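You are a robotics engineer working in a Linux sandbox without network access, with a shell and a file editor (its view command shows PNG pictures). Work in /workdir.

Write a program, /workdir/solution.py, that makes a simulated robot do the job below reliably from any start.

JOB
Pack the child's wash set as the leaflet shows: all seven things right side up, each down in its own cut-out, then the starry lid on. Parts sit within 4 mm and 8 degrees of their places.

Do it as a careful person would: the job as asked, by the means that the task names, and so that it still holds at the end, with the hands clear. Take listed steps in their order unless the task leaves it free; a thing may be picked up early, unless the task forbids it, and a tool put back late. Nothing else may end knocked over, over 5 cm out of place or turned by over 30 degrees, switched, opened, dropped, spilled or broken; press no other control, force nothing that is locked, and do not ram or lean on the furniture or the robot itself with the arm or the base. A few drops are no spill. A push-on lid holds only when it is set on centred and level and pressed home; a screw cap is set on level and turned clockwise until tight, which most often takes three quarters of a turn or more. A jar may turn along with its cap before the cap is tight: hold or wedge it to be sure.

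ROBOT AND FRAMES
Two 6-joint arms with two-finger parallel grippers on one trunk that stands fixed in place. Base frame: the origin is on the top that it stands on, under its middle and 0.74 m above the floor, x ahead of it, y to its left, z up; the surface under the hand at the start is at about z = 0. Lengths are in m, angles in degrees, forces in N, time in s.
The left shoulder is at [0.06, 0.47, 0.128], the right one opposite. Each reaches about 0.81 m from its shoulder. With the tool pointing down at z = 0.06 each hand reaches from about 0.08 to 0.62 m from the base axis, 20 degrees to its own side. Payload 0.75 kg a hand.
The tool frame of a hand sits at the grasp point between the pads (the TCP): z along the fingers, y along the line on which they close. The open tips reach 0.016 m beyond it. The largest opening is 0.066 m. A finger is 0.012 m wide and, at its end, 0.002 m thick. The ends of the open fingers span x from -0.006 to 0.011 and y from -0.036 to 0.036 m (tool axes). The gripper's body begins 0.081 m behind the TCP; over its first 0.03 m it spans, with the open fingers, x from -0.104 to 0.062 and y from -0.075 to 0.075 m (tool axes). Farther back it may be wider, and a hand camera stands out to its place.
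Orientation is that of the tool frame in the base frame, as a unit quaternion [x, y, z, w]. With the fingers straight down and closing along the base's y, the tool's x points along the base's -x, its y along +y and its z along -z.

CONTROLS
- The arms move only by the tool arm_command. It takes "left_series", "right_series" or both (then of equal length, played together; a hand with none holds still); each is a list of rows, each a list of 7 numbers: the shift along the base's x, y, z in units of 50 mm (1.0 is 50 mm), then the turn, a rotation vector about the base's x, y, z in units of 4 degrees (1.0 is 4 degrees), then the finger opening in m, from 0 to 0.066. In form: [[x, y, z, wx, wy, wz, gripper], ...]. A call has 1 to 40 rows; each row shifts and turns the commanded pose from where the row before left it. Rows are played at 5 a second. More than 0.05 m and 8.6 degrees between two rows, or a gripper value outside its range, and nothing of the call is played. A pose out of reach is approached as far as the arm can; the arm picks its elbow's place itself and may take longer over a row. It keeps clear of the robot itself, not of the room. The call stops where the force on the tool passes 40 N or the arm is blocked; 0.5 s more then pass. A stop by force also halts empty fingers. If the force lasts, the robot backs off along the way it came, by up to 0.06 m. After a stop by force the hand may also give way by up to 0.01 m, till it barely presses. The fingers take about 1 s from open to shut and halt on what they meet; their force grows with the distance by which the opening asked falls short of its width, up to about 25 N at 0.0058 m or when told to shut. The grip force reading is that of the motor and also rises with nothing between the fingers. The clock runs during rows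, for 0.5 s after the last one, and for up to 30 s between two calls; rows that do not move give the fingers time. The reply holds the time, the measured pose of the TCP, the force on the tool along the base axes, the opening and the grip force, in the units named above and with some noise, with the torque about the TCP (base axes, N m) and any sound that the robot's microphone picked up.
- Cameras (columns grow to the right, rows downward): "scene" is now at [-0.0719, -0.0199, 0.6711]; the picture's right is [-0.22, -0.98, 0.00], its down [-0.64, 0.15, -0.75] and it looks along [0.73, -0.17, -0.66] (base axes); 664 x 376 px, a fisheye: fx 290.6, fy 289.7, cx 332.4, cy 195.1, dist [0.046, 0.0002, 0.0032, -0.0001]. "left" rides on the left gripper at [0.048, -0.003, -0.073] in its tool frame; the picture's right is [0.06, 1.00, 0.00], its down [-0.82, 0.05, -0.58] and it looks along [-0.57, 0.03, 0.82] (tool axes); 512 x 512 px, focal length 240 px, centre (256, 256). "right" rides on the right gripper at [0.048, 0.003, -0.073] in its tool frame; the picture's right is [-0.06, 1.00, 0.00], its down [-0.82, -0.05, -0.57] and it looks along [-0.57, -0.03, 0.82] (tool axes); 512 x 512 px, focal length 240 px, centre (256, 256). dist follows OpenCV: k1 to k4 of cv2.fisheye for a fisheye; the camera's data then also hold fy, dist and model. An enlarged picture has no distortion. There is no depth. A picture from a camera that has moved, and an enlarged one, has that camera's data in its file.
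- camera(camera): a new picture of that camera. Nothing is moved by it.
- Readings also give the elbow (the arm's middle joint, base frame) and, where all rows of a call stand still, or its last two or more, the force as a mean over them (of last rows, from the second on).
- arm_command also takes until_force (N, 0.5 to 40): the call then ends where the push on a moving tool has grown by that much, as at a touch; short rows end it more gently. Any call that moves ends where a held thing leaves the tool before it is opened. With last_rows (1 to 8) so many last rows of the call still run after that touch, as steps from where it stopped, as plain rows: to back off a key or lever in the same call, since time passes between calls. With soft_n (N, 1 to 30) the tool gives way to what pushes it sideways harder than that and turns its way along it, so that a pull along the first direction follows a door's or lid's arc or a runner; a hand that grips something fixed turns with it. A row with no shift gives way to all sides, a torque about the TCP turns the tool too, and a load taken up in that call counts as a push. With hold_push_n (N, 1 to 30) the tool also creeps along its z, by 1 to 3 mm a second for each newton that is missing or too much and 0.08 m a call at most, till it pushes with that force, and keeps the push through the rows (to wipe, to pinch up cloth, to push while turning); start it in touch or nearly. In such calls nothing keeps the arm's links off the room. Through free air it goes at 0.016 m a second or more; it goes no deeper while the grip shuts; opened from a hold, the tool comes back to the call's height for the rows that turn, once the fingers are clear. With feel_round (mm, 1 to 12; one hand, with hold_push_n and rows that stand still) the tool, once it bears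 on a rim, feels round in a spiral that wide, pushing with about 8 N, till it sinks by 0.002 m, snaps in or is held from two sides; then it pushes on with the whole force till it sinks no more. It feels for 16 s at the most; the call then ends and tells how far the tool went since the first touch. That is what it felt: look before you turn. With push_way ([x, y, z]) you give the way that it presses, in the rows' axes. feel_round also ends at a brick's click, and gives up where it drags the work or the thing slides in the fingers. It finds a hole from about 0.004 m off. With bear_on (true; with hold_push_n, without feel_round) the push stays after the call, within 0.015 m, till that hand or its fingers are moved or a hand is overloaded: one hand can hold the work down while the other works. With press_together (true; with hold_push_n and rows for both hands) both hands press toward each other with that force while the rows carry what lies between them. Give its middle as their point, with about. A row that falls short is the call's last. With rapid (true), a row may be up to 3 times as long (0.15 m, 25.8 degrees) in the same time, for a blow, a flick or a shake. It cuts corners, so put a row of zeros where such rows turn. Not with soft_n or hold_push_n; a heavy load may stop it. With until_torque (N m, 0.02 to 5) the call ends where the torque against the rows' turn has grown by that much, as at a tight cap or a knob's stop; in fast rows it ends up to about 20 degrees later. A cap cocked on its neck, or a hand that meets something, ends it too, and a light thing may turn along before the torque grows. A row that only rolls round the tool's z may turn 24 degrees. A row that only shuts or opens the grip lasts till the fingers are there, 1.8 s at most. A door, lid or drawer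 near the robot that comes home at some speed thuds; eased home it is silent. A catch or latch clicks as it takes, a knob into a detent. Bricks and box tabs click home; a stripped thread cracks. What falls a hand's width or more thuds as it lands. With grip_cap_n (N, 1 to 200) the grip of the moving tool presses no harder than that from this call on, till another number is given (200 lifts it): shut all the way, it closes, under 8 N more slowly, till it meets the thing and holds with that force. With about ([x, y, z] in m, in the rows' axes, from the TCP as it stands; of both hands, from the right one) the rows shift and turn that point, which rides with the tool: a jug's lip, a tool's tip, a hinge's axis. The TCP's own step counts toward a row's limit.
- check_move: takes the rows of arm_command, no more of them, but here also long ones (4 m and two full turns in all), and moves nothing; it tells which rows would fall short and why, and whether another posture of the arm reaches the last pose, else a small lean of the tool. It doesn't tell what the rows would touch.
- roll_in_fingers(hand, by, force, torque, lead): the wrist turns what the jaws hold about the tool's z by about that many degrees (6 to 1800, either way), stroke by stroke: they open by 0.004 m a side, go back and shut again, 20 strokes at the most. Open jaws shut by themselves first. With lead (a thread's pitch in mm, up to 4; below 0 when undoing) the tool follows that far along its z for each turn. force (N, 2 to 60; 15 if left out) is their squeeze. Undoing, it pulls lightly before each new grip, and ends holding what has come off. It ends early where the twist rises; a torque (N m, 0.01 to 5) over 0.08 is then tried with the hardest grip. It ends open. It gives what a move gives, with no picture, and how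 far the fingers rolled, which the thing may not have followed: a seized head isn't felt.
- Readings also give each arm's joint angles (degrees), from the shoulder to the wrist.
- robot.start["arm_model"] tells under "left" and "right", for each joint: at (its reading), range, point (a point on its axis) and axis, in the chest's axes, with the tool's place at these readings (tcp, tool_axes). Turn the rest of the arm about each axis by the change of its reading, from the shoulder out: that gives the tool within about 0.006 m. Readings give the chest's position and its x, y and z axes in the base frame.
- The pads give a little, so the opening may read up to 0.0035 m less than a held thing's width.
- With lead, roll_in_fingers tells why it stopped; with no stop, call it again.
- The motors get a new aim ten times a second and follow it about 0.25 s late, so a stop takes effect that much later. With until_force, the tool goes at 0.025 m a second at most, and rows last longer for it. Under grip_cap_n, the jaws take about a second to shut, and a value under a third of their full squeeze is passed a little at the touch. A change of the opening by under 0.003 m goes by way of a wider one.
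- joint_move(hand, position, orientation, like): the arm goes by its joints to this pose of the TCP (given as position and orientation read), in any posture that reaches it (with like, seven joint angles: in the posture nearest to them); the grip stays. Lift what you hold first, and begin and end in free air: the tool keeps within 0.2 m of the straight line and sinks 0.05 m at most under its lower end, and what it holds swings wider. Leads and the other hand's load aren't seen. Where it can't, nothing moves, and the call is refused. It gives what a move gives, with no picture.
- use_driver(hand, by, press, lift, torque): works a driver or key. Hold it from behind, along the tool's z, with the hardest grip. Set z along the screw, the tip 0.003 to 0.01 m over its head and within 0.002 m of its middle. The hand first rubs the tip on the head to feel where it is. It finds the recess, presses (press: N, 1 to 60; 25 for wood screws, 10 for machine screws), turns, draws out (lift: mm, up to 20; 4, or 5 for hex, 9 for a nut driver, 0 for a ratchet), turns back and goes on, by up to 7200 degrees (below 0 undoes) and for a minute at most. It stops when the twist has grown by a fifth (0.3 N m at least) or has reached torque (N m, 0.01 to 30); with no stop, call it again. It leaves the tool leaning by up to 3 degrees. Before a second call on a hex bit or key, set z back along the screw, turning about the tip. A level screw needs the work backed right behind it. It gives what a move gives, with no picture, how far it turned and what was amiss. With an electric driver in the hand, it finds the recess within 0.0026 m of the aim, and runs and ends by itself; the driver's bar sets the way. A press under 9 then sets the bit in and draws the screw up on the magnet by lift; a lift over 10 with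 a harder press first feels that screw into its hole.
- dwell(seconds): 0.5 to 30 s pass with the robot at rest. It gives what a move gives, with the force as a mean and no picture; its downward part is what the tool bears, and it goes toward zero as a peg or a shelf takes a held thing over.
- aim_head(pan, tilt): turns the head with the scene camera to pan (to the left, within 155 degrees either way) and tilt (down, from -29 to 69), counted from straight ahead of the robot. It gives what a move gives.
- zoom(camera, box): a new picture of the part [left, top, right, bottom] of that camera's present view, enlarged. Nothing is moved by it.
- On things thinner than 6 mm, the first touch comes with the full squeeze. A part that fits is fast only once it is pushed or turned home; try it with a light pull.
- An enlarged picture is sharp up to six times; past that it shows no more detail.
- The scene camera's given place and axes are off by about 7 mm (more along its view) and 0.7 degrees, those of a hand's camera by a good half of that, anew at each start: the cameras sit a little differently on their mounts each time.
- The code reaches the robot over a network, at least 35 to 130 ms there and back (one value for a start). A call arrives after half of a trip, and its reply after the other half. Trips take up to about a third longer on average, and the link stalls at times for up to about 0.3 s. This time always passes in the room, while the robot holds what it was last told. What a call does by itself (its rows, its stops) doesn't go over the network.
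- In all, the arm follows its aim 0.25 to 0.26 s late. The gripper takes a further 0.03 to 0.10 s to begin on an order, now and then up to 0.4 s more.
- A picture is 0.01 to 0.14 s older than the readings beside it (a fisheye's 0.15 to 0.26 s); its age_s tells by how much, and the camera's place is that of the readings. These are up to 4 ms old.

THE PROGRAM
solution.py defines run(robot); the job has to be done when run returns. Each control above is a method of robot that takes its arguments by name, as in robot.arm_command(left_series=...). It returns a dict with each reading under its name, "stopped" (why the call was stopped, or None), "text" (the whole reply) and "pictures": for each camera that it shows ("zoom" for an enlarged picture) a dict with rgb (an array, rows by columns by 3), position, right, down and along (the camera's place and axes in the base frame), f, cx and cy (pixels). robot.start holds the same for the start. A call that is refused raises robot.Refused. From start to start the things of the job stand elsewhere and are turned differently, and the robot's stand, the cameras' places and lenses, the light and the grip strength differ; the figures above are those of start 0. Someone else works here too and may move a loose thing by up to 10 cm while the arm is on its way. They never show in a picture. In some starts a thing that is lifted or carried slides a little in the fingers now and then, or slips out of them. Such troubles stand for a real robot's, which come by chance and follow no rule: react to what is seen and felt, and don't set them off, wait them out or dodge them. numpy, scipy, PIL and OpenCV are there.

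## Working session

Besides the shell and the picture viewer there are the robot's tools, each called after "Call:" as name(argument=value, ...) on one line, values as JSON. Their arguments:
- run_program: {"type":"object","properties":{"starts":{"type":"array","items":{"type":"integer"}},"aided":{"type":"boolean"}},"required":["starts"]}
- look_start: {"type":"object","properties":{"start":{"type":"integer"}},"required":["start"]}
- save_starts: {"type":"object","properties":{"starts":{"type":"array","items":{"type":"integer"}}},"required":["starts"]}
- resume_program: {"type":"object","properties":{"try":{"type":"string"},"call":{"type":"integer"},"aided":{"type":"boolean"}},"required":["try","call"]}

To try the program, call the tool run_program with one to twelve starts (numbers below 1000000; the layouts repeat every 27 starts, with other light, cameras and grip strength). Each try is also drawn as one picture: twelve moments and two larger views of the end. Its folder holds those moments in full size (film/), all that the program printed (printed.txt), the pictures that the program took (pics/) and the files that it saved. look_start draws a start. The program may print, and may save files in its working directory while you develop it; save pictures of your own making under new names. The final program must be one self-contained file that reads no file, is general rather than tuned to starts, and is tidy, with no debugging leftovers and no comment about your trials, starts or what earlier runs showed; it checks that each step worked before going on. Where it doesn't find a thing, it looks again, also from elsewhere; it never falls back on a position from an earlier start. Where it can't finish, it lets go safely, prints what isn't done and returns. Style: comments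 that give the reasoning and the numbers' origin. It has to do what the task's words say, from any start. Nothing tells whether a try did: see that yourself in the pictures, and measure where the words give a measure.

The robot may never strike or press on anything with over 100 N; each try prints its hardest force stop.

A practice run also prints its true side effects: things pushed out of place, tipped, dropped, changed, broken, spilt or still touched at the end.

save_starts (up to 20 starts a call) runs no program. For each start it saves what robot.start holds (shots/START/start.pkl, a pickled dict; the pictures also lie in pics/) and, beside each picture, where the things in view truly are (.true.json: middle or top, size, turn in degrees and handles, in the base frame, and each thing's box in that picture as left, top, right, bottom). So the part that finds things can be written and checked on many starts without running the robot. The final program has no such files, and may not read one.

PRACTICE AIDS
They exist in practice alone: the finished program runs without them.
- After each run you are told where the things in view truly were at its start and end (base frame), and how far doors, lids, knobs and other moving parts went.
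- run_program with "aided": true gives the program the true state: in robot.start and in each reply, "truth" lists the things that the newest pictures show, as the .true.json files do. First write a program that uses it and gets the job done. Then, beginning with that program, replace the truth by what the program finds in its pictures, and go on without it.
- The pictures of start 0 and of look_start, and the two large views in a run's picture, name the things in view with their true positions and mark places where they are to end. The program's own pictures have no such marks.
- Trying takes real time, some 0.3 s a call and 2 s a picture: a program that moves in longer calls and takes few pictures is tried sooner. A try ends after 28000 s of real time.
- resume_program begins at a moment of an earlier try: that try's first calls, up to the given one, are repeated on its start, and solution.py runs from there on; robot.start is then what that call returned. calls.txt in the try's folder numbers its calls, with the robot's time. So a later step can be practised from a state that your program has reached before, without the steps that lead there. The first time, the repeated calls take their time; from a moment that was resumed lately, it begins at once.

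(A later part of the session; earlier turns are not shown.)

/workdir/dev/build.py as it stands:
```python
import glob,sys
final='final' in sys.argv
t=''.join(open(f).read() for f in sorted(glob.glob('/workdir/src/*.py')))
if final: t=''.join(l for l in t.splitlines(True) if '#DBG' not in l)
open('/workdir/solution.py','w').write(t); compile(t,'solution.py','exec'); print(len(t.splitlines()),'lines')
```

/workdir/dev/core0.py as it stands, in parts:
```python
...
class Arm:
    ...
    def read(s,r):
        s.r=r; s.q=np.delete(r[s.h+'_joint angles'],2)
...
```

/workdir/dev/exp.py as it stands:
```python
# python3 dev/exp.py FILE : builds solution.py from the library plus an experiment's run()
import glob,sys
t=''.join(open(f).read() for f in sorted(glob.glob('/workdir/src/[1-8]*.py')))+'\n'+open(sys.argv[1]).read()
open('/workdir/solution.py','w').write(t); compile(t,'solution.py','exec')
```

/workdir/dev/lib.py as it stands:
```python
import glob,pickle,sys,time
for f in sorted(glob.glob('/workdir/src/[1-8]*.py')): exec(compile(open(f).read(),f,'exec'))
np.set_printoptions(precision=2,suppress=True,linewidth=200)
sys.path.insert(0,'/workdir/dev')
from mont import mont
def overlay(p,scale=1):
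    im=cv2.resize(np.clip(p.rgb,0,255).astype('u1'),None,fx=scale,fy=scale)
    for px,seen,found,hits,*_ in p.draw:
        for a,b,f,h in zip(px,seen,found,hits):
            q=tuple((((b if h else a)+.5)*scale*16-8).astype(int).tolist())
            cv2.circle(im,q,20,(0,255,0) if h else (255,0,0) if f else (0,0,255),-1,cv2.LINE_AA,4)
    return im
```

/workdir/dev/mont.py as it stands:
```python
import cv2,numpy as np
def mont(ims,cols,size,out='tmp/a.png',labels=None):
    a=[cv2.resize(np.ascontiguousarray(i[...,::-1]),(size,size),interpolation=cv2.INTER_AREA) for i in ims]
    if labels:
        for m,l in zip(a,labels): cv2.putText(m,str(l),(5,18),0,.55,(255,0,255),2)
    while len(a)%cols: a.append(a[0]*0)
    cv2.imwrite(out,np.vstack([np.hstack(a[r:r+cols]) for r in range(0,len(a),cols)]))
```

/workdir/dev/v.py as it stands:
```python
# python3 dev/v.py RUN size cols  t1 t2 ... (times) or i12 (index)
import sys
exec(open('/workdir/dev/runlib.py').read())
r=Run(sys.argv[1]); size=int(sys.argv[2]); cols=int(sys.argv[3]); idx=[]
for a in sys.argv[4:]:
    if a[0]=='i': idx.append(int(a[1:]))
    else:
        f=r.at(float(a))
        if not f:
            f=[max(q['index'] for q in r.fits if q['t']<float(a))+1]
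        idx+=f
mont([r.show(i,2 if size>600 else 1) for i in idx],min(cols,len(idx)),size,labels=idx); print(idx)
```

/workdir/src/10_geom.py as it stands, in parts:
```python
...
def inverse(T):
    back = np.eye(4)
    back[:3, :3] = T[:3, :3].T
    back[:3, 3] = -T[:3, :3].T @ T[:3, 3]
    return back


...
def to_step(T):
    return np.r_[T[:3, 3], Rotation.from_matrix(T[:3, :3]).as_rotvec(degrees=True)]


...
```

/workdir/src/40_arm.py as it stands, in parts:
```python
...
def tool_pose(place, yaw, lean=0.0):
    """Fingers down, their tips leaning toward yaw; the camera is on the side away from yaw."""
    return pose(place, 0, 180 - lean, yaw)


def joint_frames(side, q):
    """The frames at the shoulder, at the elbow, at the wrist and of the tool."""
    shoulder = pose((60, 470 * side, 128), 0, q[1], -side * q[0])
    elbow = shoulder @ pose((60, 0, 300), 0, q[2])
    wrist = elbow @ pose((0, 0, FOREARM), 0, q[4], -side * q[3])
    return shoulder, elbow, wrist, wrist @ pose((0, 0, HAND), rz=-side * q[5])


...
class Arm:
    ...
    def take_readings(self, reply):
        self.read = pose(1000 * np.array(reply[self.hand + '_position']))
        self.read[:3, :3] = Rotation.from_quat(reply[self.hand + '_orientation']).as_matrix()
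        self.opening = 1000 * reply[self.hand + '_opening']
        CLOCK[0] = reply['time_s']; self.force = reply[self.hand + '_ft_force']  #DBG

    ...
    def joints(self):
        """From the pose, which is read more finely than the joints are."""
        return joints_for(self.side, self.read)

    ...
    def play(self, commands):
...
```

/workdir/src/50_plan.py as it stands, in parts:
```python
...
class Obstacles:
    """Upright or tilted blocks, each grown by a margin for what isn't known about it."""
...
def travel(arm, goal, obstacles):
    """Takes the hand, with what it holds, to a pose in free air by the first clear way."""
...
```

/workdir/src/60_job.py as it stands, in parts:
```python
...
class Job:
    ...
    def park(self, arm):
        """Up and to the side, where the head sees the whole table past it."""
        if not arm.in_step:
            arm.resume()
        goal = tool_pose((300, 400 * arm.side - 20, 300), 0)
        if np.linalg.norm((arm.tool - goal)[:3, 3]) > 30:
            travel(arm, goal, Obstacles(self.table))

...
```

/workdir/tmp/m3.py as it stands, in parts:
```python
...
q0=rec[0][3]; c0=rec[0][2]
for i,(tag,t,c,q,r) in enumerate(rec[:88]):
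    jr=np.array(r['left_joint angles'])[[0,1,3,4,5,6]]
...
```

```bash
cd /workdir; cat > tmp/m4.py <<'EOF'
exec(open('/workdir/dev/lib.py').read())
np.set_printoptions(precision=2,suppress=True,linewidth=200,formatter={'float':lambda x:'%5.2f'%x})
rec=pickle.load(open(sorted(glob.glob('runs/*_start9/rec.pkl'))[-1],'rb'))
def jac(q):
    T=joint_frames(1,q)[3]; J=[]
    for j in range(6):
        U=joint_frames(1,q+np.eye(6)[j]*1e-3)[3]
        J.append(np.r_[(U-T)[:3,3]/1000,np.radians(to_step(U@inverse(T))[3:])]/np.radians(1e-3))
    return np.array(J).T
L=[];TT=[];Q=[]
for i,(tag,t,c,q,r) in enumerate(rec):
    jr=np.array(r['left_joint angles'])[[0,1,3,4,5,6]]
    tau=-jac(q).T@np.r_[r['left_ft_force'],r['left_torque']]
    L.append(c-jr);TT.append(tau);Q.append(jr)
    if 5<i<27 or 87<=i<127: print(tag,'c4 %5.2f'%(c-rec[0][2])[4],'lead',(c-jr)[[1,2,4]],'tau',tau[[1,2,4]],'q-jr',(q-jr)[[1,2,4]])
L=np.array(L);TT=np.array(TT)
for j in range(6):
    a=np.polyfit(L[:,j],TT[:,j],1); print(j,a,'kp',np.degrees(a[0]),'corr',np.corrcoef(L[:,j],TT[:,j])[0,1],'res deg',np.std(TT[:,j]-np.polyval(a,L[:,j]))/a[0])
EOF
python3 tmp/m4.py
```

```text
rest c4  0.00 lead [-0.57 -0.78 -0.02] tau [ 0.28 -1.28 -1.21] q-jr [-0.08  0.10  0.04]
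j2 c4  0.00 lead [-0.57 -0.68 -0.02] tau [ 0.33 -1.18 -1.13] q-jr [-0.06  0.07  0.05]
j2 c4  0.00 lead [-0.57 -0.58  0.18] tau [ 1.20  1.17  0.37] q-jr [-0.13  0.28 -0.13]
j2 c4  0.00 lead [-0.57 -0.68  0.48] tau [ 1.44  2.09  0.98] q-jr [-0.01  0.08  0.09]
j2 c4  0.00 lead [-0.57 -0.58 -0.02] tau [ 0.40 -0.91 -0.94] q-jr [-0.03  0.09  0.06]
j2 c4  0.00 lead [-0.67 -0.58  0.08] tau [ 1.13  1.25  0.44] q-jr [-0.16  0.06 -0.02]
j2 c4  0.00 lead [-0.67 -0.48  0.18] tau [ 1.85  2.08  0.78] q-jr [-0.15  0.12  0.00]
j2 c4  0.00 lead [-0.67 -0.38 -0.22] tau [ 0.21 -1.46 -1.20] q-jr [-0.15  0.14 -0.01]
j2 c4  0.00 lead [-0.67 -0.28 -0.22] tau [ 1.01  0.71  0.06] q-jr [-0.16  0.18 -0.04]
j2 c4  0.00 lead [-0.67 -0.28 -0.12] tau [ 1.57  1.54  0.49] q-jr [-0.07 -0.05  0.05]
j2 c4  0.00 lead [-0.67 -0.18 -0.02] tau [ 1.44  1.84  0.77] q-jr [-0.13  0.10 -0.04]
j2 c4  0.00 lead [-0.67 -0.28 -0.02] tau [ 0.92  1.11  0.48] q-jr [-0.17  0.19 -0.14]
j2 c4  0.00 lead [-0.67 -0.18 -0.02] tau [ 1.07  0.94  0.27] q-jr [-0.13  0.16 -0.04]
j2 c4  0.00 lead [-0.67 -0.38  0.18] tau [ 1.23  1.65  0.70] q-jr [-0.16  0.18 -0.14]
j2 c4  0.00 lead [-0.67 -0.28 -0.02] tau [ 1.08  0.49 -0.03] q-jr [-0.10  0.11 -0.06]
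j2 c4  0.00 lead [-0.67 -0.18  0.08] tau [ 1.36  1.15  0.26] q-jr [-0.08  0.09  0.03]
j2 c4  0.00 lead [-0.67 -0.58  0.28] tau [ 1.31  1.72  0.74] q-jr [-0.18  0.22 -0.20]
j2 c4  0.00 lead [-0.67 -0.48 -0.02] tau [ 0.66 -0.08 -0.31] q-jr [-0.06  0.04  0.08]
j2 c4  0.00 lead [-0.67 -0.48  0.08] tau [ 1.34  1.63  0.65] q-jr [-0.10  0.07 -0.02]
j2 c4  0.00 lead [-0.67 -0.58  0.18] tau [ 1.71  1.86  0.63] q-jr [-0.08  0.15 -0.11]
j2 c4  0.00 lead [-0.67 -0.78  0.38] tau [ 1.32  2.04  0.97] q-jr [-0.15  0.22 -0.22]
j4 c4  0.08 lead [-1.97 -0.28  0.16] tau [ 0.13  3.17  2.53] q-jr [-0.11  0.08  0.02]
j4 c4  0.16 lead [-1.87 -0.38  0.14] tau [ 0.24  2.85  2.24] q-jr [-0.03 -0.01 -0.08]
j4 c4  0.24 lead [-1.77 -0.58  0.32] tau [ 0.20  3.45  2.67] q-jr [-0.05  0.02  0.08]
j4 c4  0.32 lead [-1.77 -0.58  0.40] tau [ 0.14  3.20  2.47] q-jr [-0.05  0.02  0.08]
j4 c4  0.40 lead [-1.77 -0.58 -0.12] tau [-1.25 -0.21  0.42] q-jr [-0.17  0.17 -0.15]
j4 c4  0.48 lead [-1.77 -0.58 -0.14] tau [-1.26 -0.67  0.07] q-jr [-0.14  0.06 -0.01]
j4 c4  0.56 lead [-1.77 -0.48 -0.16] tau [-0.96 -0.23  0.29] q-jr [-0.15  0.14 -0.08]
j4 c4  0.64 lead [-1.67 -0.48  0.02] tau [-0.82  1.45  1.48] q-jr [-0.07  0.17 -0.05]
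j4 c4  0.72 lead [-1.67 -0.58  0.20] tau [ 0.11  2.68  2.05] q-jr [-0.04  0.01  0.09]
j4 c4  0.80 lead [-1.67 -0.58  0.28] tau [ 0.02  2.71  2.11] q-jr [-0.04  0.01  0.09]
j4 c4  0.88 lead [-1.67 -0.58  0.36] tau [ 0.27  2.36  1.74] q-jr [-0.06  0.02  0.09]
j4 c4  0.96 lead [-1.67 -0.58  0.44] tau [ 0.25  3.22  2.42] q-jr [-0.18  0.25 -0.16]
j4 c4  1.04 lead [-1.67 -0.38 -0.68] tau [-1.80 -2.24 -0.97] q-jr [-0.03 -0.08  0.09]
j4 c4  1.12 lead [-1.67 -0.28 -0.50] tau [-0.45  0.84  0.83] q-jr [-0.14  0.14 -0.08]
j4 c4  1.20 lead [-1.57 -0.28 -0.42] tau [-1.03  0.28  0.62] q-jr [-0.01  0.08 -0.04]
j4 c4  1.28 lead [-1.57 -0.28 -0.24] tau [-0.00  0.59  0.41] q-jr [-0.10  0.18 -0.07]
j4 c4  1.36 lead [-1.57 -0.28 -0.16] tau [-0.43  0.45  0.50] q-jr [-0.10  0.17 -0.05]
j4 c4  1.44 lead [-1.57 -0.28  0.02] tau [ 0.37  2.24  1.59] q-jr [-0.17  0.28 -0.14]
j4 c4  1.52 lead [-1.57 -0.38  0.10] tau [ 0.22  1.99  1.45] q-jr [-0.13  0.12 -0.07]
j4 c4  1.60 lead [-1.57 -0.38  0.18] tau [ 0.45  2.03  1.40] q-jr [-0.14  0.11 -0.05]
j4 c4  1.52 lead [-1.57 -0.38  0.10] tau [ 0.20  2.69  2.03] q-jr [-0.12  0.08 -0.04]
j4 c4  1.44 lead [-1.57 -0.38  0.02] tau [ 0.04  2.54  1.98] q-jr [-0.15  0.13 -0.06]
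j4 c4  1.36 lead [-1.57 -0.38 -0.06] tau [-0.24  1.01  0.95] q-jr [-0.16  0.12 -0.04]
j4 c4  1.28 lead [-1.47 -0.38 -0.14] tau [-0.48  0.86  0.94] q-jr [-0.06  0.12 -0.04]
j4 c4  1.20 lead [-1.47 -0.38 -0.22] tau [-0.36 -0.22  0.02] q-jr [-0.10  0.18 -0.06]
j4 c4  1.12 lead [-1.47 -0.38 -0.40] tau [-0.95 -0.52  0.02] q-jr [-0.11  0.17 -0.14]
j4 c4  1.04 lead [-1.47 -0.38 -0.48] tau [-1.07 -0.52  0.13] q-jr [-0.11  0.15 -0.12]
j4 c4  0.96 lead [-1.47 -0.38 -0.46] tau [-0.35  0.86  0.77] q-jr [-0.09  0.09  0.02]
j4 c4  0.88 lead [-1.47 -0.38 -0.54] tau [-0.20  0.76  0.64] q-jr [-0.13  0.15 -0.11]
j4 c4  0.80 lead [-1.47 -0.38 -0.12] tau [ 0.07  2.04  1.55] q-jr [-0.12  0.13 -0.11]
j4 c4  0.72 lead [-1.47 -0.38 -0.10] tau [ 0.30  2.12  1.52] q-jr [-0.14  0.15 -0.01]
j4 c4  0.64 lead [-1.47 -0.38 -0.28] tau [-0.97 -0.36  0.20] q-jr [-0.15  0.14 -0.09]
j4 c4  0.56 lead [-1.47 -0.38 -0.26] tau [ 0.23  1.20  0.83] q-jr [-0.13  0.09  0.05]
j4 c4  0.48 lead [-1.47 -0.38 -0.34] tau [-0.63  0.33  0.50] q-jr [-0.13  0.09  0.05]
j4 c4  0.40 lead [-1.47 -0.38 -0.42] tau [-0.83  0.14  0.45] q-jr [-0.19  0.18 -0.09]
j4 c4  0.32 lead [-1.47 -0.38 -0.50] tau [-0.88 -0.60 -0.15] q-jr [-0.20  0.17 -0.07]
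j4 c4  0.24 lead [-1.37 -0.38 -0.08] tau [-0.06  1.38  1.08] q-jr [-0.11  0.17 -0.08]
j4 c4  0.16 lead [-1.37 -0.38 -0.06] tau [ 0.38  1.89  1.29] q-jr [-0.14  0.23 -0.11]
j4 c4  0.08 lead [-1.37 -0.38 -0.14] tau [ 0.08  1.03  0.74] q-jr [-0.15  0.25 -0.12]
j4 c4  0.00 lead [-1.37 -0.38 -0.22] tau [ 0.15  1.21  0.85] q-jr [-0.16  0.24 -0.10]
0 [ 0.77 -0.05] kp 44.289087054576875 corr 0.38103965445788507 res deg 0.3628083009824666
1 [ 0.71  0.66] kp 40.56996773488655 corr 0.42558296457832 res deg 1.0146002519488777
2 [ 2.93  1.48] kp 167.7928079166633 corr 0.4056320200767609 res deg 0.5141208612813819
3 [-0.17  0.06] kp -9.58969414609952 corr -0.08906166090139071 res deg -0.6920685126117568
4 [ 1.97  0.28] kp 112.65790883349425 corr 0.40222380568569455 res deg 0.540315041221627
5 [ 0.10  0.01] kp 5.807198587860022 corr 0.14148166949884342 res deg 0.41675283518305595
```

```bash
cd /workdir; grep -E "lowered|lined" runs/011_start7/log.txt | awk '$1>185' | grep -B1 lowered | grep -v '^--' | head -24; python3 dev/v.py 011_start7 640 2 195.7 197.5
```

```text
 195.7   lined 0.57 [0.5 -0.0 -0.2 -1.1 -0.7 0.1]
 197.5   lowered 8.55 [-2.1 0.4 7.7 -1.6 0.3 0.4] [-7.0, 12.5, 5.4]
 215.0   lined 0.60 [0.6 0.2 -3.6 -0.5 -1.4 0.1]
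 216.6   lowered 7.95 [-1.7 1.4 7.6 -0.7 0.1 0.3] [-8.2, 12.2, 6.3]
 244.5   lined 0.65 [0.2 -0.6 0.6 -1.5 -1.1 -0.0]
 246.3   lowered 8.30 [-0.9 0.6 7.5 -2.1 0.1 0.0] [-7.9, 13.2, 6.0]
 253.9   lined 0.49 [-0.4 -0.4 0.9 -0.4 0.5 -0.1]
 255.6   lowered 8.16 [-0.5 -0.4 7.5 -1.3 0.2 0.4] [-7.3, 14.0, 5.9]
 282.7   lined 0.58 [0.1 -0.6 -0.4 -1.7 -0.3 -0.0]
 284.5   lowered 8.92 [-0.4 -0.1 8.0 -2.1 -0.2 -0.0] [-6.4, 11.7, 5.7]
 347.9   lined 0.48 [-0.1 -0.4 -0.6 -0.8 -0.1 -0.1]
 349.7   lowered 8.43 [-1.8 1.6 7.9 -1.2 0.1 -0.1] [-4.1, 8.4, 5.9]
 367.1   lined 0.66 [0.5 0.1 1.3 -0.7 -0.4 0.3]
 368.8   lowered 8.51 [-0.7 0.3 7.1 -1.7 1.0 0.1] [-7.1, 12.6, 6.7]
 389.6   lined 0.70 [-0.1 -0.5 -0.1 -1.7 -0.9 0.2]
 391.3   lowered 9.39 [-1.2 1.3 8.3 -2.0 -0.4 0.1] [-7.4, 12.9, 4.8]
 402.7   lined 0.15 [0.1 -0.1 0.0 -0.6 -0.4 -0.1]
 404.5   lowered 8.15 [-1.1 1.2 7.7 -1.0 0.1 -0.0] [-7.2, 12.2, 5.9]
 410.1   lined 0.25 [0.2 -0.2 0.1 -0.9 0.4 0.0]
 411.9   lowered 8.28 [-0.8 1.2 7.5 -1.2 0.4 0.0] [-7.3, 11.1, 4.8]
 460.8   lined 0.45 [0.4 -0.4 -0.1 -0.8 -1.0 -0.0]
 462.6   lowered 8.23 [-1.5 1.7 7.8 -0.9 0.1 0.2] [-5.5, 8.9, 6.1]
 485.0   lined 0.19 [0.1 0.0 -0.1 -0.2 -1.5 0.2]
 486.8   lowered 8.63 [-0.4 0.3 8.1 -0.8 -0.3 0.1] [-6.7, 10.3, 4.0]
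[53, 54]
```

View /workdir/tmp/a.png

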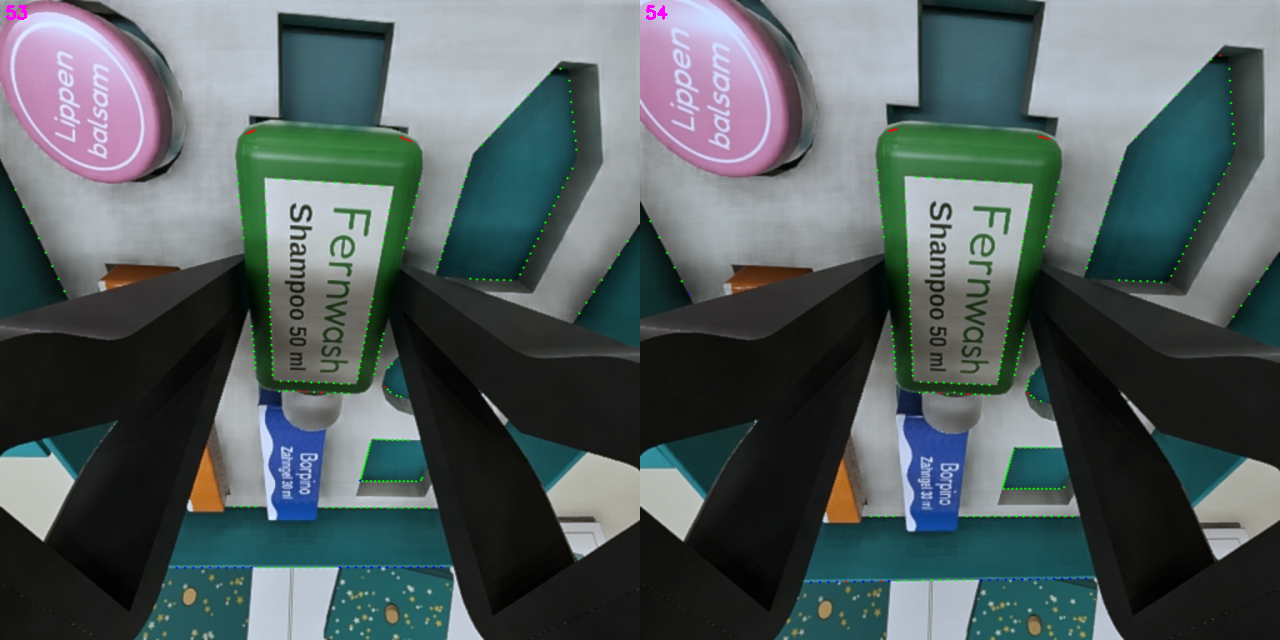

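```bash
cd /workdir; cat > tmp/e3.py <<'EOF'
def run(robot):
    job=Job(robot); rec=[]
    arm=job.arms[0]
    old=arm.take_readings; last={}
    def tr(reply): old(reply); last['r']={k:v for k,v in reply.items() if k not in('pictures','truth')}
    arm.take_readings=tr
    job.park(job.arms[1]); job.park(arm)
    travel(arm,tool_pose((378,58,110),-50,8),Obstacles(job.table))
    def log(tag): rec.append((tag,CLOCK[0],arm.command.copy(),arm.joints.copy(),last['r']))
    def jm(q):
        T=joint_frames(1,q)[3]
        arm.take_readings(robot.joint_move(hand='left',position=(T[:3,3]/1000).tolist(),orientation=Rotation.from_matrix(T[:3,:3]).as_quat().tolist())); arm.command=q
    e=np.eye(6)
    log('arrive')
    for i in range(10): arm.play([arm.command+e[2]*0.001]); log('tiny')
    for i in range(10): arm.play([arm.command+e[2]*0.02]); log('small')
    for i in range(16): jm(arm.command+e[2]*0.1); log('jm')
    for i in range(6): jm(arm.command); log('jm0')
    for i in range(12): q=arm.command-e[2]*0.1; arm.play([q,q,q,q]); log('hold')
    for i in range(12): q=arm.command; arm.play([q-e[2]*0.02*(k+1) for k in range(5)]); log('slow')
    for i in range(10): arm.play([arm.command+e[0]*0.08]); log('base')
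    for i in range(10): arm.play([arm.command+e[5]*0.2]); log('roll')
    pickle.dump(rec,open('rec.pkl','wb'))
EOF
python3 dev/exp.py tmp/e3.py; sed -i 's/rec\[:88\]/rec/; s/,r\[.left_ft_force.\])/,"%.1f"%t)/' tmp/m3.py
```

```text
(no output)
```

Call:
run_program(starts=[9], aided=true)

```text
start 9: the program ran to its end; ended at 95 s after 91 calls; force stops 0; side effects: none; picture: runs/013_start9/film.png
truly, at the start (base frame, m): wash set box middle [0.304, 0.032, 0.024], turned -4.0 degrees; toothbrush carton middle [0.49, 0.444, 0.011], turned 5.0 degrees; balm tin middle [0.204, 0.316, 0.011], turned -107.0 degrees; tooth gel carton middle [0.304, 0.476, 0.013], turned -15.0 degrees; travel shampoo middle [0.514, 0.078, 0.013], turned 101.0 degrees; honey soap carton middle [0.276, 0.268, 0.012], turned -170.0 degrees; cream tin middle [0.333, 0.344, 0.012], turned 175.0 degrees; bath boat middle [0.457, 0.221, 0.02], turned -128.0 degrees; starry lid middle [0.322, -0.32, 0.024], turned 140.0 degrees; wash set leaflet middle [0.656, -0.03, 0.133], turned -90.0 degrees
truly, at the end (base frame, m): wash set box middle [0.304, 0.032, 0.024], turned -4.0 degrees; toothbrush carton middle [0.49, 0.444, 0.011], turned 5.0 degrees; balm tin middle [0.204, 0.316, 0.011], turned -107.0 degrees; tooth gel carton middle [0.304, 0.476, 0.013], turned -15.0 degrees; travel shampoo middle [0.514, 0.078, 0.013], turned 101.0 degrees; honey soap carton middle [0.276, 0.268, 0.012], turned -170.0 degrees; cream tin middle [0.333, 0.344, 0.012], turned 175.0 degrees; bath boat middle [0.457, 0.221, 0.02], turned -128.0 degrees; starry lid middle [0.322, -0.32, 0.024], turned 140.0 degrees; wash set leaflet middle [0.656, -0.03, 0.133], turned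 -90.0 degrees; centre column middle [0.23, -0.745, 0.052], turned -90.0 degrees
```

```bash
cd /workdir; python3 tmp/m3.py | cut -c1-90
```

```text
[52.60 29.52 71.85 -0.35 71.56  2.64]
arri c [ 0.00  0.00] q [ 0.00  0.00  0.00  0.00  0.00] jr [ 0.08 -0.05  0.04] 12.6
tiny c [ 0.00  0.00] q [-0.01  0.01 -0.01  0.05 -0.16] jr [ 0.18 -0.15 -0.06] 13.4
tiny c [ 0.00  0.00] q [-0.01  0.01 -0.02  0.05 -0.14] jr [ 0.18 -0.25 -0.06] 14.1
tiny c [ 0.00  0.00] q [-0.00  0.02 -0.06  0.05 -0.11] jr [ 0.18 -0.25 -0.06] 14.9
tiny c [ 0.00  0.00] q [-0.01  0.05 -0.11  0.05 -0.09] jr [ 0.18 -0.25 -0.06] 15.6
tiny c [ 0.00  0.01] q [ 0.03  0.01 -0.04 -0.01 -0.23] jr [ 0.18 -0.25 -0.06] 16.4
tiny c [ 0.00  0.01] q [ 0.04  0.03 -0.06 -0.01 -0.22] jr [ 0.18 -0.35 -0.06] 17.1
tiny c [ 0.00  0.01] q [ 0.07  0.03 -0.11 -0.01 -0.18] jr [ 0.18 -0.35 -0.06] 17.9
tiny c [ 0.00  0.01] q [ 0.07  0.05 -0.13 -0.01 -0.16] jr [ 0.18 -0.35 -0.06] 18.7
tiny c [ 0.00  0.01] q [ 0.07  0.08 -0.18 -0.01 -0.14] jr [ 0.28 -0.35 -0.06] 19.4
tiny c [ 0.00  0.01] q [ 0.07  0.08 -0.18 -0.01 -0.14] jr [ 0.28 -0.35 -0.06] 20.2
smal c [ 0.00  0.03] q [ 0.06  0.06 -0.14  0.04 -0.32] jr [ 0.28 -0.35 -0.16] 20.9
smal c [ 0.00  0.05] q [ 0.06  0.06 -0.13  0.04 -0.34] jr [ 0.28 -0.35 -0.16] 21.7
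smal c [ 0.00  0.07] q [ 0.07  0.08 -0.15  0.04 -0.35] jr [ 0.28 -0.35 -0.16] 22.4
smal c [ 0.00  0.09] q [ 0.07  0.08 -0.15  0.04 -0.35] jr [ 0.28 -0.45 -0.16] 23.2
smal c [ 0.00  0.11] q [ 0.10  0.18 -0.32 -0.01 -0.11] jr [ 0.28 -0.35 -0.16] 24.0
smal c [ 0.00  0.13] q [ 0.10  0.19 -0.31 -0.01 -0.13] jr [ 0.28 -0.35 -0.16] 24.7
smal c [ 0.00  0.15] q [ 0.11  0.18 -0.28 -0.01 -0.15] jr [ 0.28 -0.35 -0.16] 25.5
smal c [ 0.00  0.17] q [ 0.10  0.11 -0.15 -0.02 -0.47] jr [ 0.28 -0.35 -0.36] 26.2
smal c [ 0.00  0.19] q [ 0.11  0.11 -0.11 -0.02 -0.50] jr [ 0.28 -0.35 -0.36] 27.0
smal c [ 0.00  0.21] q [ 0.11  0.13 -0.16 -0.02 -0.48] jr [ 0.28 -0.35 -0.36] 27.7
jm   c [ 0.00  0.31] q [ 0.11  0.13 -0.13 -0.02 -0.50] jr [ 0.28 -0.35 -0.36] 28.5
jm   c [ 0.00  0.41] q [ 0.08  0.10 -0.07  0.06 -0.19] jr [ 0.28 -0.35 -0.06] 29.2
jm   c [ 0.00  0.51] q [ 0.08  0.11 -0.05  0.06 -0.21] jr [ 0.28 -0.35 -0.06] 30.0
jm   c [ 0.00  0.61] q [ 0.11  0.11 -0.01  0.01 -0.35] jr [ 0.28 -0.25 -0.16] 30.8
jm   c [ 0.00  0.71] q [ 0.09  0.12  0.15  0.07 -0.41] jr [ 0.28 -0.05 -0.26] 31.5
jm   c [ 0.00  0.81] q [ 0.07  0.18  0.10  0.08 -0.17] jr [ 0.28 -0.05 -0.06] 32.3
jm   c [ 0.00  0.91] q [ 0.08  0.11  0.31  0.07 -0.32] jr [ 0.28 -0.05 -0.06] 33.0
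jm   c [ 0.00  1.01] q [ 0.10  0.18  0.35  0.02 -0.28] jr [ 0.28  0.15 -0.16] 33.8
jm   c [ 0.00  1.11] q [ 0.11  0.16  0.59  0.02 -0.49] jr [ 0.28  0.45 -0.46] 34.5
jm   c [ 0.00  1.21] q [ 0.09  0.19  0.60  0.08 -0.18] jr [ 0.28  0.45 -0.06] 35.3
jm   c [ 0.00  1.31] q [ 0.10  0.18  0.64  0.08 -0.20] jr [ 0.28  0.45 -0.06] 36.0
jm   c [ 0.00  1.41] q [ 0.10  0.15  0.99  0.08 -0.52] jr [ 0.28  0.75 -0.36] 36.8
jm   c [ 0.00  1.51] q [ 0.10  0.13  1.06  0.08 -0.57] jr [ 0.28  0.75 -0.36] 37.6
jm   c [ 0.00  1.61] q [ 0.10  0.24  0.90  0.09 -0.01] jr [ 0.28  0.85  0.04] 38.3
jm   c [ 0.00  1.71] q [ 0.10  0.24  0.91  0.09 -0.02] jr [ 0.28  0.85  0.04] 39.1
jm   c [ 0.00  1.81] q [ 0.09  0.19  1.07  0.14 -0.28] jr [ 0.38  0.85 -0.16] 39.9
jm0  c [ 0.00  1.81] q [ 0.10  0.29  0.91  0.09 -0.07] jr [ 0.38  0.95 -0.16] 40.6
jm0  c [ 0.00  1.81] q [ 0.10  0.30  0.93  0.09 -0.10] jr [ 0.38  0.95 -0.16] 41.4
jm0  c [ 0.00  1.81] q [ 0.10  0.27  1.00  0.09 -0.14] jr [ 0.38  0.95 -0.16] 42.1
jm0  c [ 0.00  1.81] q [ 0.10  0.28  1.02  0.09 -0.17] jr [ 0.38  0.95 -0.16] 42.9
jm0  c [ 0.00  1.81] q [ 0.10  0.26  1.08  0.09 -0.21] jr [ 0.38  0.95 -0.16] 43.6
jm0  c [ 0.00  1.81] q [ 0.10  0.26  1.09  0.09 -0.22] jr [ 0.38  0.95 -0.16] 44.4
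hold c [ 0.00  1.71] q [ 0.13  0.19  1.25  0.09 -0.31] jr [ 0.38  0.95 -0.16] 45.7
hold c [ 0.00  1.61] q [ 0.18  0.27  1.12 -0.02  0.05] jr [ 0.38  0.95  0.14] 47.1
hold c [ 0.00  1.51] q [ 0.17  0.29  1.08 -0.02  0.07] jr [ 0.38  0.95  0.14] 48.5
hold c [ 0.00  1.41] q [ 0.14  0.29  1.02  0.04  0.23] jr [ 0.38  0.85  0.34] 49.8
hold c [ 0.00  1.31] q [ 0.13  0.29  1.01  0.14 -0.32] jr [ 0.38  0.85 -0.26] 51.2
hold c [ 0.00  1.21] q [ 0.16  0.31  0.96  0.08 -0.14] jr [ 0.48  0.85 -0.06] 52.5
hold c [ 0.00  1.11] q [ 0.15  0.33  0.90  0.08 -0.10] jr [ 0.48  0.75 -0.06] 53.9
hold c [ 0.00  1.01] q [ 0.17  0.37  0.55  0.08  0.20] jr [ 0.48  0.45  0.24] 55.2
hold c [ 0.00  0.91] q [ 0.14  0.45  0.19  0.09  0.49] jr [ 0.48  0.15  0.44] 56.6
hold c [ 0.00  0.81] q [ 0.14  0.42  0.08 -0.02  0.43] jr [ 0.48 -0.05  0.44] 58.0
hold c [ 0.00  0.71] q [ 0.15  0.45  0.02 -0.02  0.45] jr [ 0.48 -0.05  0.44] 59.3
hold c [ 0.00  0.61] q [ 0.15  0.42  0.05  0.08 -0.10] jr [ 0.48 -0.05 -0.06] 60.7
slow c [ 0.00  0.51] q [ 0.15  0.38  0.09  0.08 -0.10] jr [ 0.48 -0.05  0.04] 62.2
slow c [ 0.00  0.41] q [ 0.13  0.39 -0.13  0.08  0.10] jr [ 0.58 -0.25  0.14] 63.8
slow c [ 0.00  0.31] q [ 0.14  0.45 -0.26  0.03  0.33] jr [ 0.58 -0.35  0.24] 65.3
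slow c [ 0.00  0.21] q [ 0.17  0.46 -0.64  0.02  0.44] jr [ 0.58 -0.85  0.54] 66.9
slow c [ 0.00  0.11] q [ 0.13  0.56 -0.80  0.13  0.45] jr [ 0.68 -1.05  0.54] 68.7
slow c [ 0.00  0.01] q [ 0.16  0.58 -0.82  0.06 -0.17] jr [ 0.68 -1.05 -0.06] 70.2
slow c [ 0.00 -0.09] q [ 0.14  0.62 -0.93  0.11  0.00] jr [ 0.78 -1.05  0.04] 71.8
slow c [ 0.00 -0.19] q [ 0.17  0.66 -1.37  0.06  0.30] jr [ 0.78 -1.45  0.34] 73.3
slow c [ 0.00 -0.29] q [ 0.18  0.71 -1.45  0.06  0.33] jr [ 0.78 -1.45  0.34] 75.0
slow c [ 0.00 -0.39] q [ 0.16  0.68 -1.52  0.06  0.43] jr [ 0.78 -1.65  0.54] 76.6
slow c [ 0.00 -0.49] q [ 0.13  0.97 -1.92  0.21 -0.18] jr [ 1.08 -2.05 -0.06] 78.1
slow c [ 0.00 -0.59] q [ 0.13  0.98 -1.92  0.22  0.07] jr [ 1.08 -2.15  0.14] 79.7
base c [ 0.00 -0.59] q [ 0.13  0.95 -1.87  0.22  0.05] jr [ 1.08 -2.15  0.24] 80.5
base c [ 0.00 -0.59] q [ 0.13  0.94 -1.89  0.22  0.07] jr [ 1.18 -2.15  0.24] 81.2
base c [ 0.00 -0.59] q [ 0.13  0.96 -1.91  0.22  0.08] jr [ 1.18 -2.15  0.24] 82.0
base c [ 0.00 -0.59] q [ 0.16  0.96 -1.91  0.12  0.38] jr [ 1.18 -2.15  0.54] 82.7
base c [ 0.00 -0.59] q [ 0.17  0.98 -1.94  0.12  0.39] jr [ 1.18 -2.25  0.54] 83.5
base c [ 0.00 -0.59] q [ 0.18  0.99 -1.98  0.12  0.42] jr [ 1.18 -2.25  0.54] 84.2
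base c [ 0.00 -0.59] q [ 0.30  1.06 -2.18  0.28  0.60] jr [ 1.18 -2.35  0.64] 85.1
base c [ 0.00 -0.59] q [ 0.35  1.02 -2.12  0.22  0.48] jr [ 1.18 -2.35  0.54] 85.8
base c [ 0.00 -0.59] q [ 0.46  1.08 -2.24  0.21  0.54] jr [ 1.18 -2.35  0.54] 86.7
base c [ 0.00 -0.59] q [ 0.47  1.12 -2.30  0.21  0.57] jr [ 1.18 -2.35  0.54] 87.5
roll c [ 0.00 -0.59] q [ 0.58  1.13 -2.25  0.20  0.51] jr [ 1.18 -2.35  0.54] 88.2
roll c [ 0.00 -0.59] q [ 0.53  1.13 -2.29  0.63  0.34] jr [ 1.18 -2.35  0.34] 89.0
roll c [ 0.00 -0.59] q [ 0.53  1.13 -2.28  0.63  0.32] jr [ 1.18 -2.35  0.34] 89.7
roll c [ 0.00 -0.59] q [ 0.60  1.08 -2.20  0.48  0.34] jr [ 1.18 -2.35  0.44] 90.5
roll c [ 0.00 -0.59] q [ 0.60  1.10 -2.23  0.47  0.35] jr [ 1.18 -2.35  0.44] 91.2
roll c [ 0.00 -0.59] q [ 0.58  1.12 -2.28  0.52  0.48] jr [ 1.28 -2.45  0.54] 92.0
roll c [ 0.00 -0.59] q [ 0.60  1.11 -2.26  0.50  0.48] jr [ 1.28 -2.45  0.64] 92.8
roll c [ 0.00 -0.59] q [ 0.58  1.18 -2.41  0.56  0.66] jr [ 1.28 -2.45  0.64] 93.5
roll c [ 0.00 -0.59] q [ 0.57  1.13 -2.27  0.25  0.33] jr [ 1.28 -2.45  0.44] 94.3
roll c [ 0.00 -0.59] q [ 0.58  1.14 -2.30  0.25  0.34] jr [ 1.28 -2.45  0.44] 95.0
```

```bash
cd /workdir && python3 dev/build.py && wc -l src/*.py solution.py && ls runs | tail -30
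```

```text
1654 lines
   113 src/10_geom.py
    11 src/11_debug.py
   113 src/20_shapes.py
   140 src/25_models.py
   227 src/30_vision.py
   190 src/35_scene.py
   222 src/40_arm.py
   258 src/50_plan.py
   371 src/60_job.py
     9 src/90_run.py
  1654 solution.py
  3308 total
003_start24
004_start24
005_start24
006_start24
007_start18
008_start1
008_start16
008_start20
008_start25
009_start20
009_start25
010_start20
010_start25
011_start0
011_start1
011_start10
011_start11
011_start2
011_start3
011_start4
011_start5
011_start6
011_start7
011_start8
011_start9
012_start9
013_start9
```

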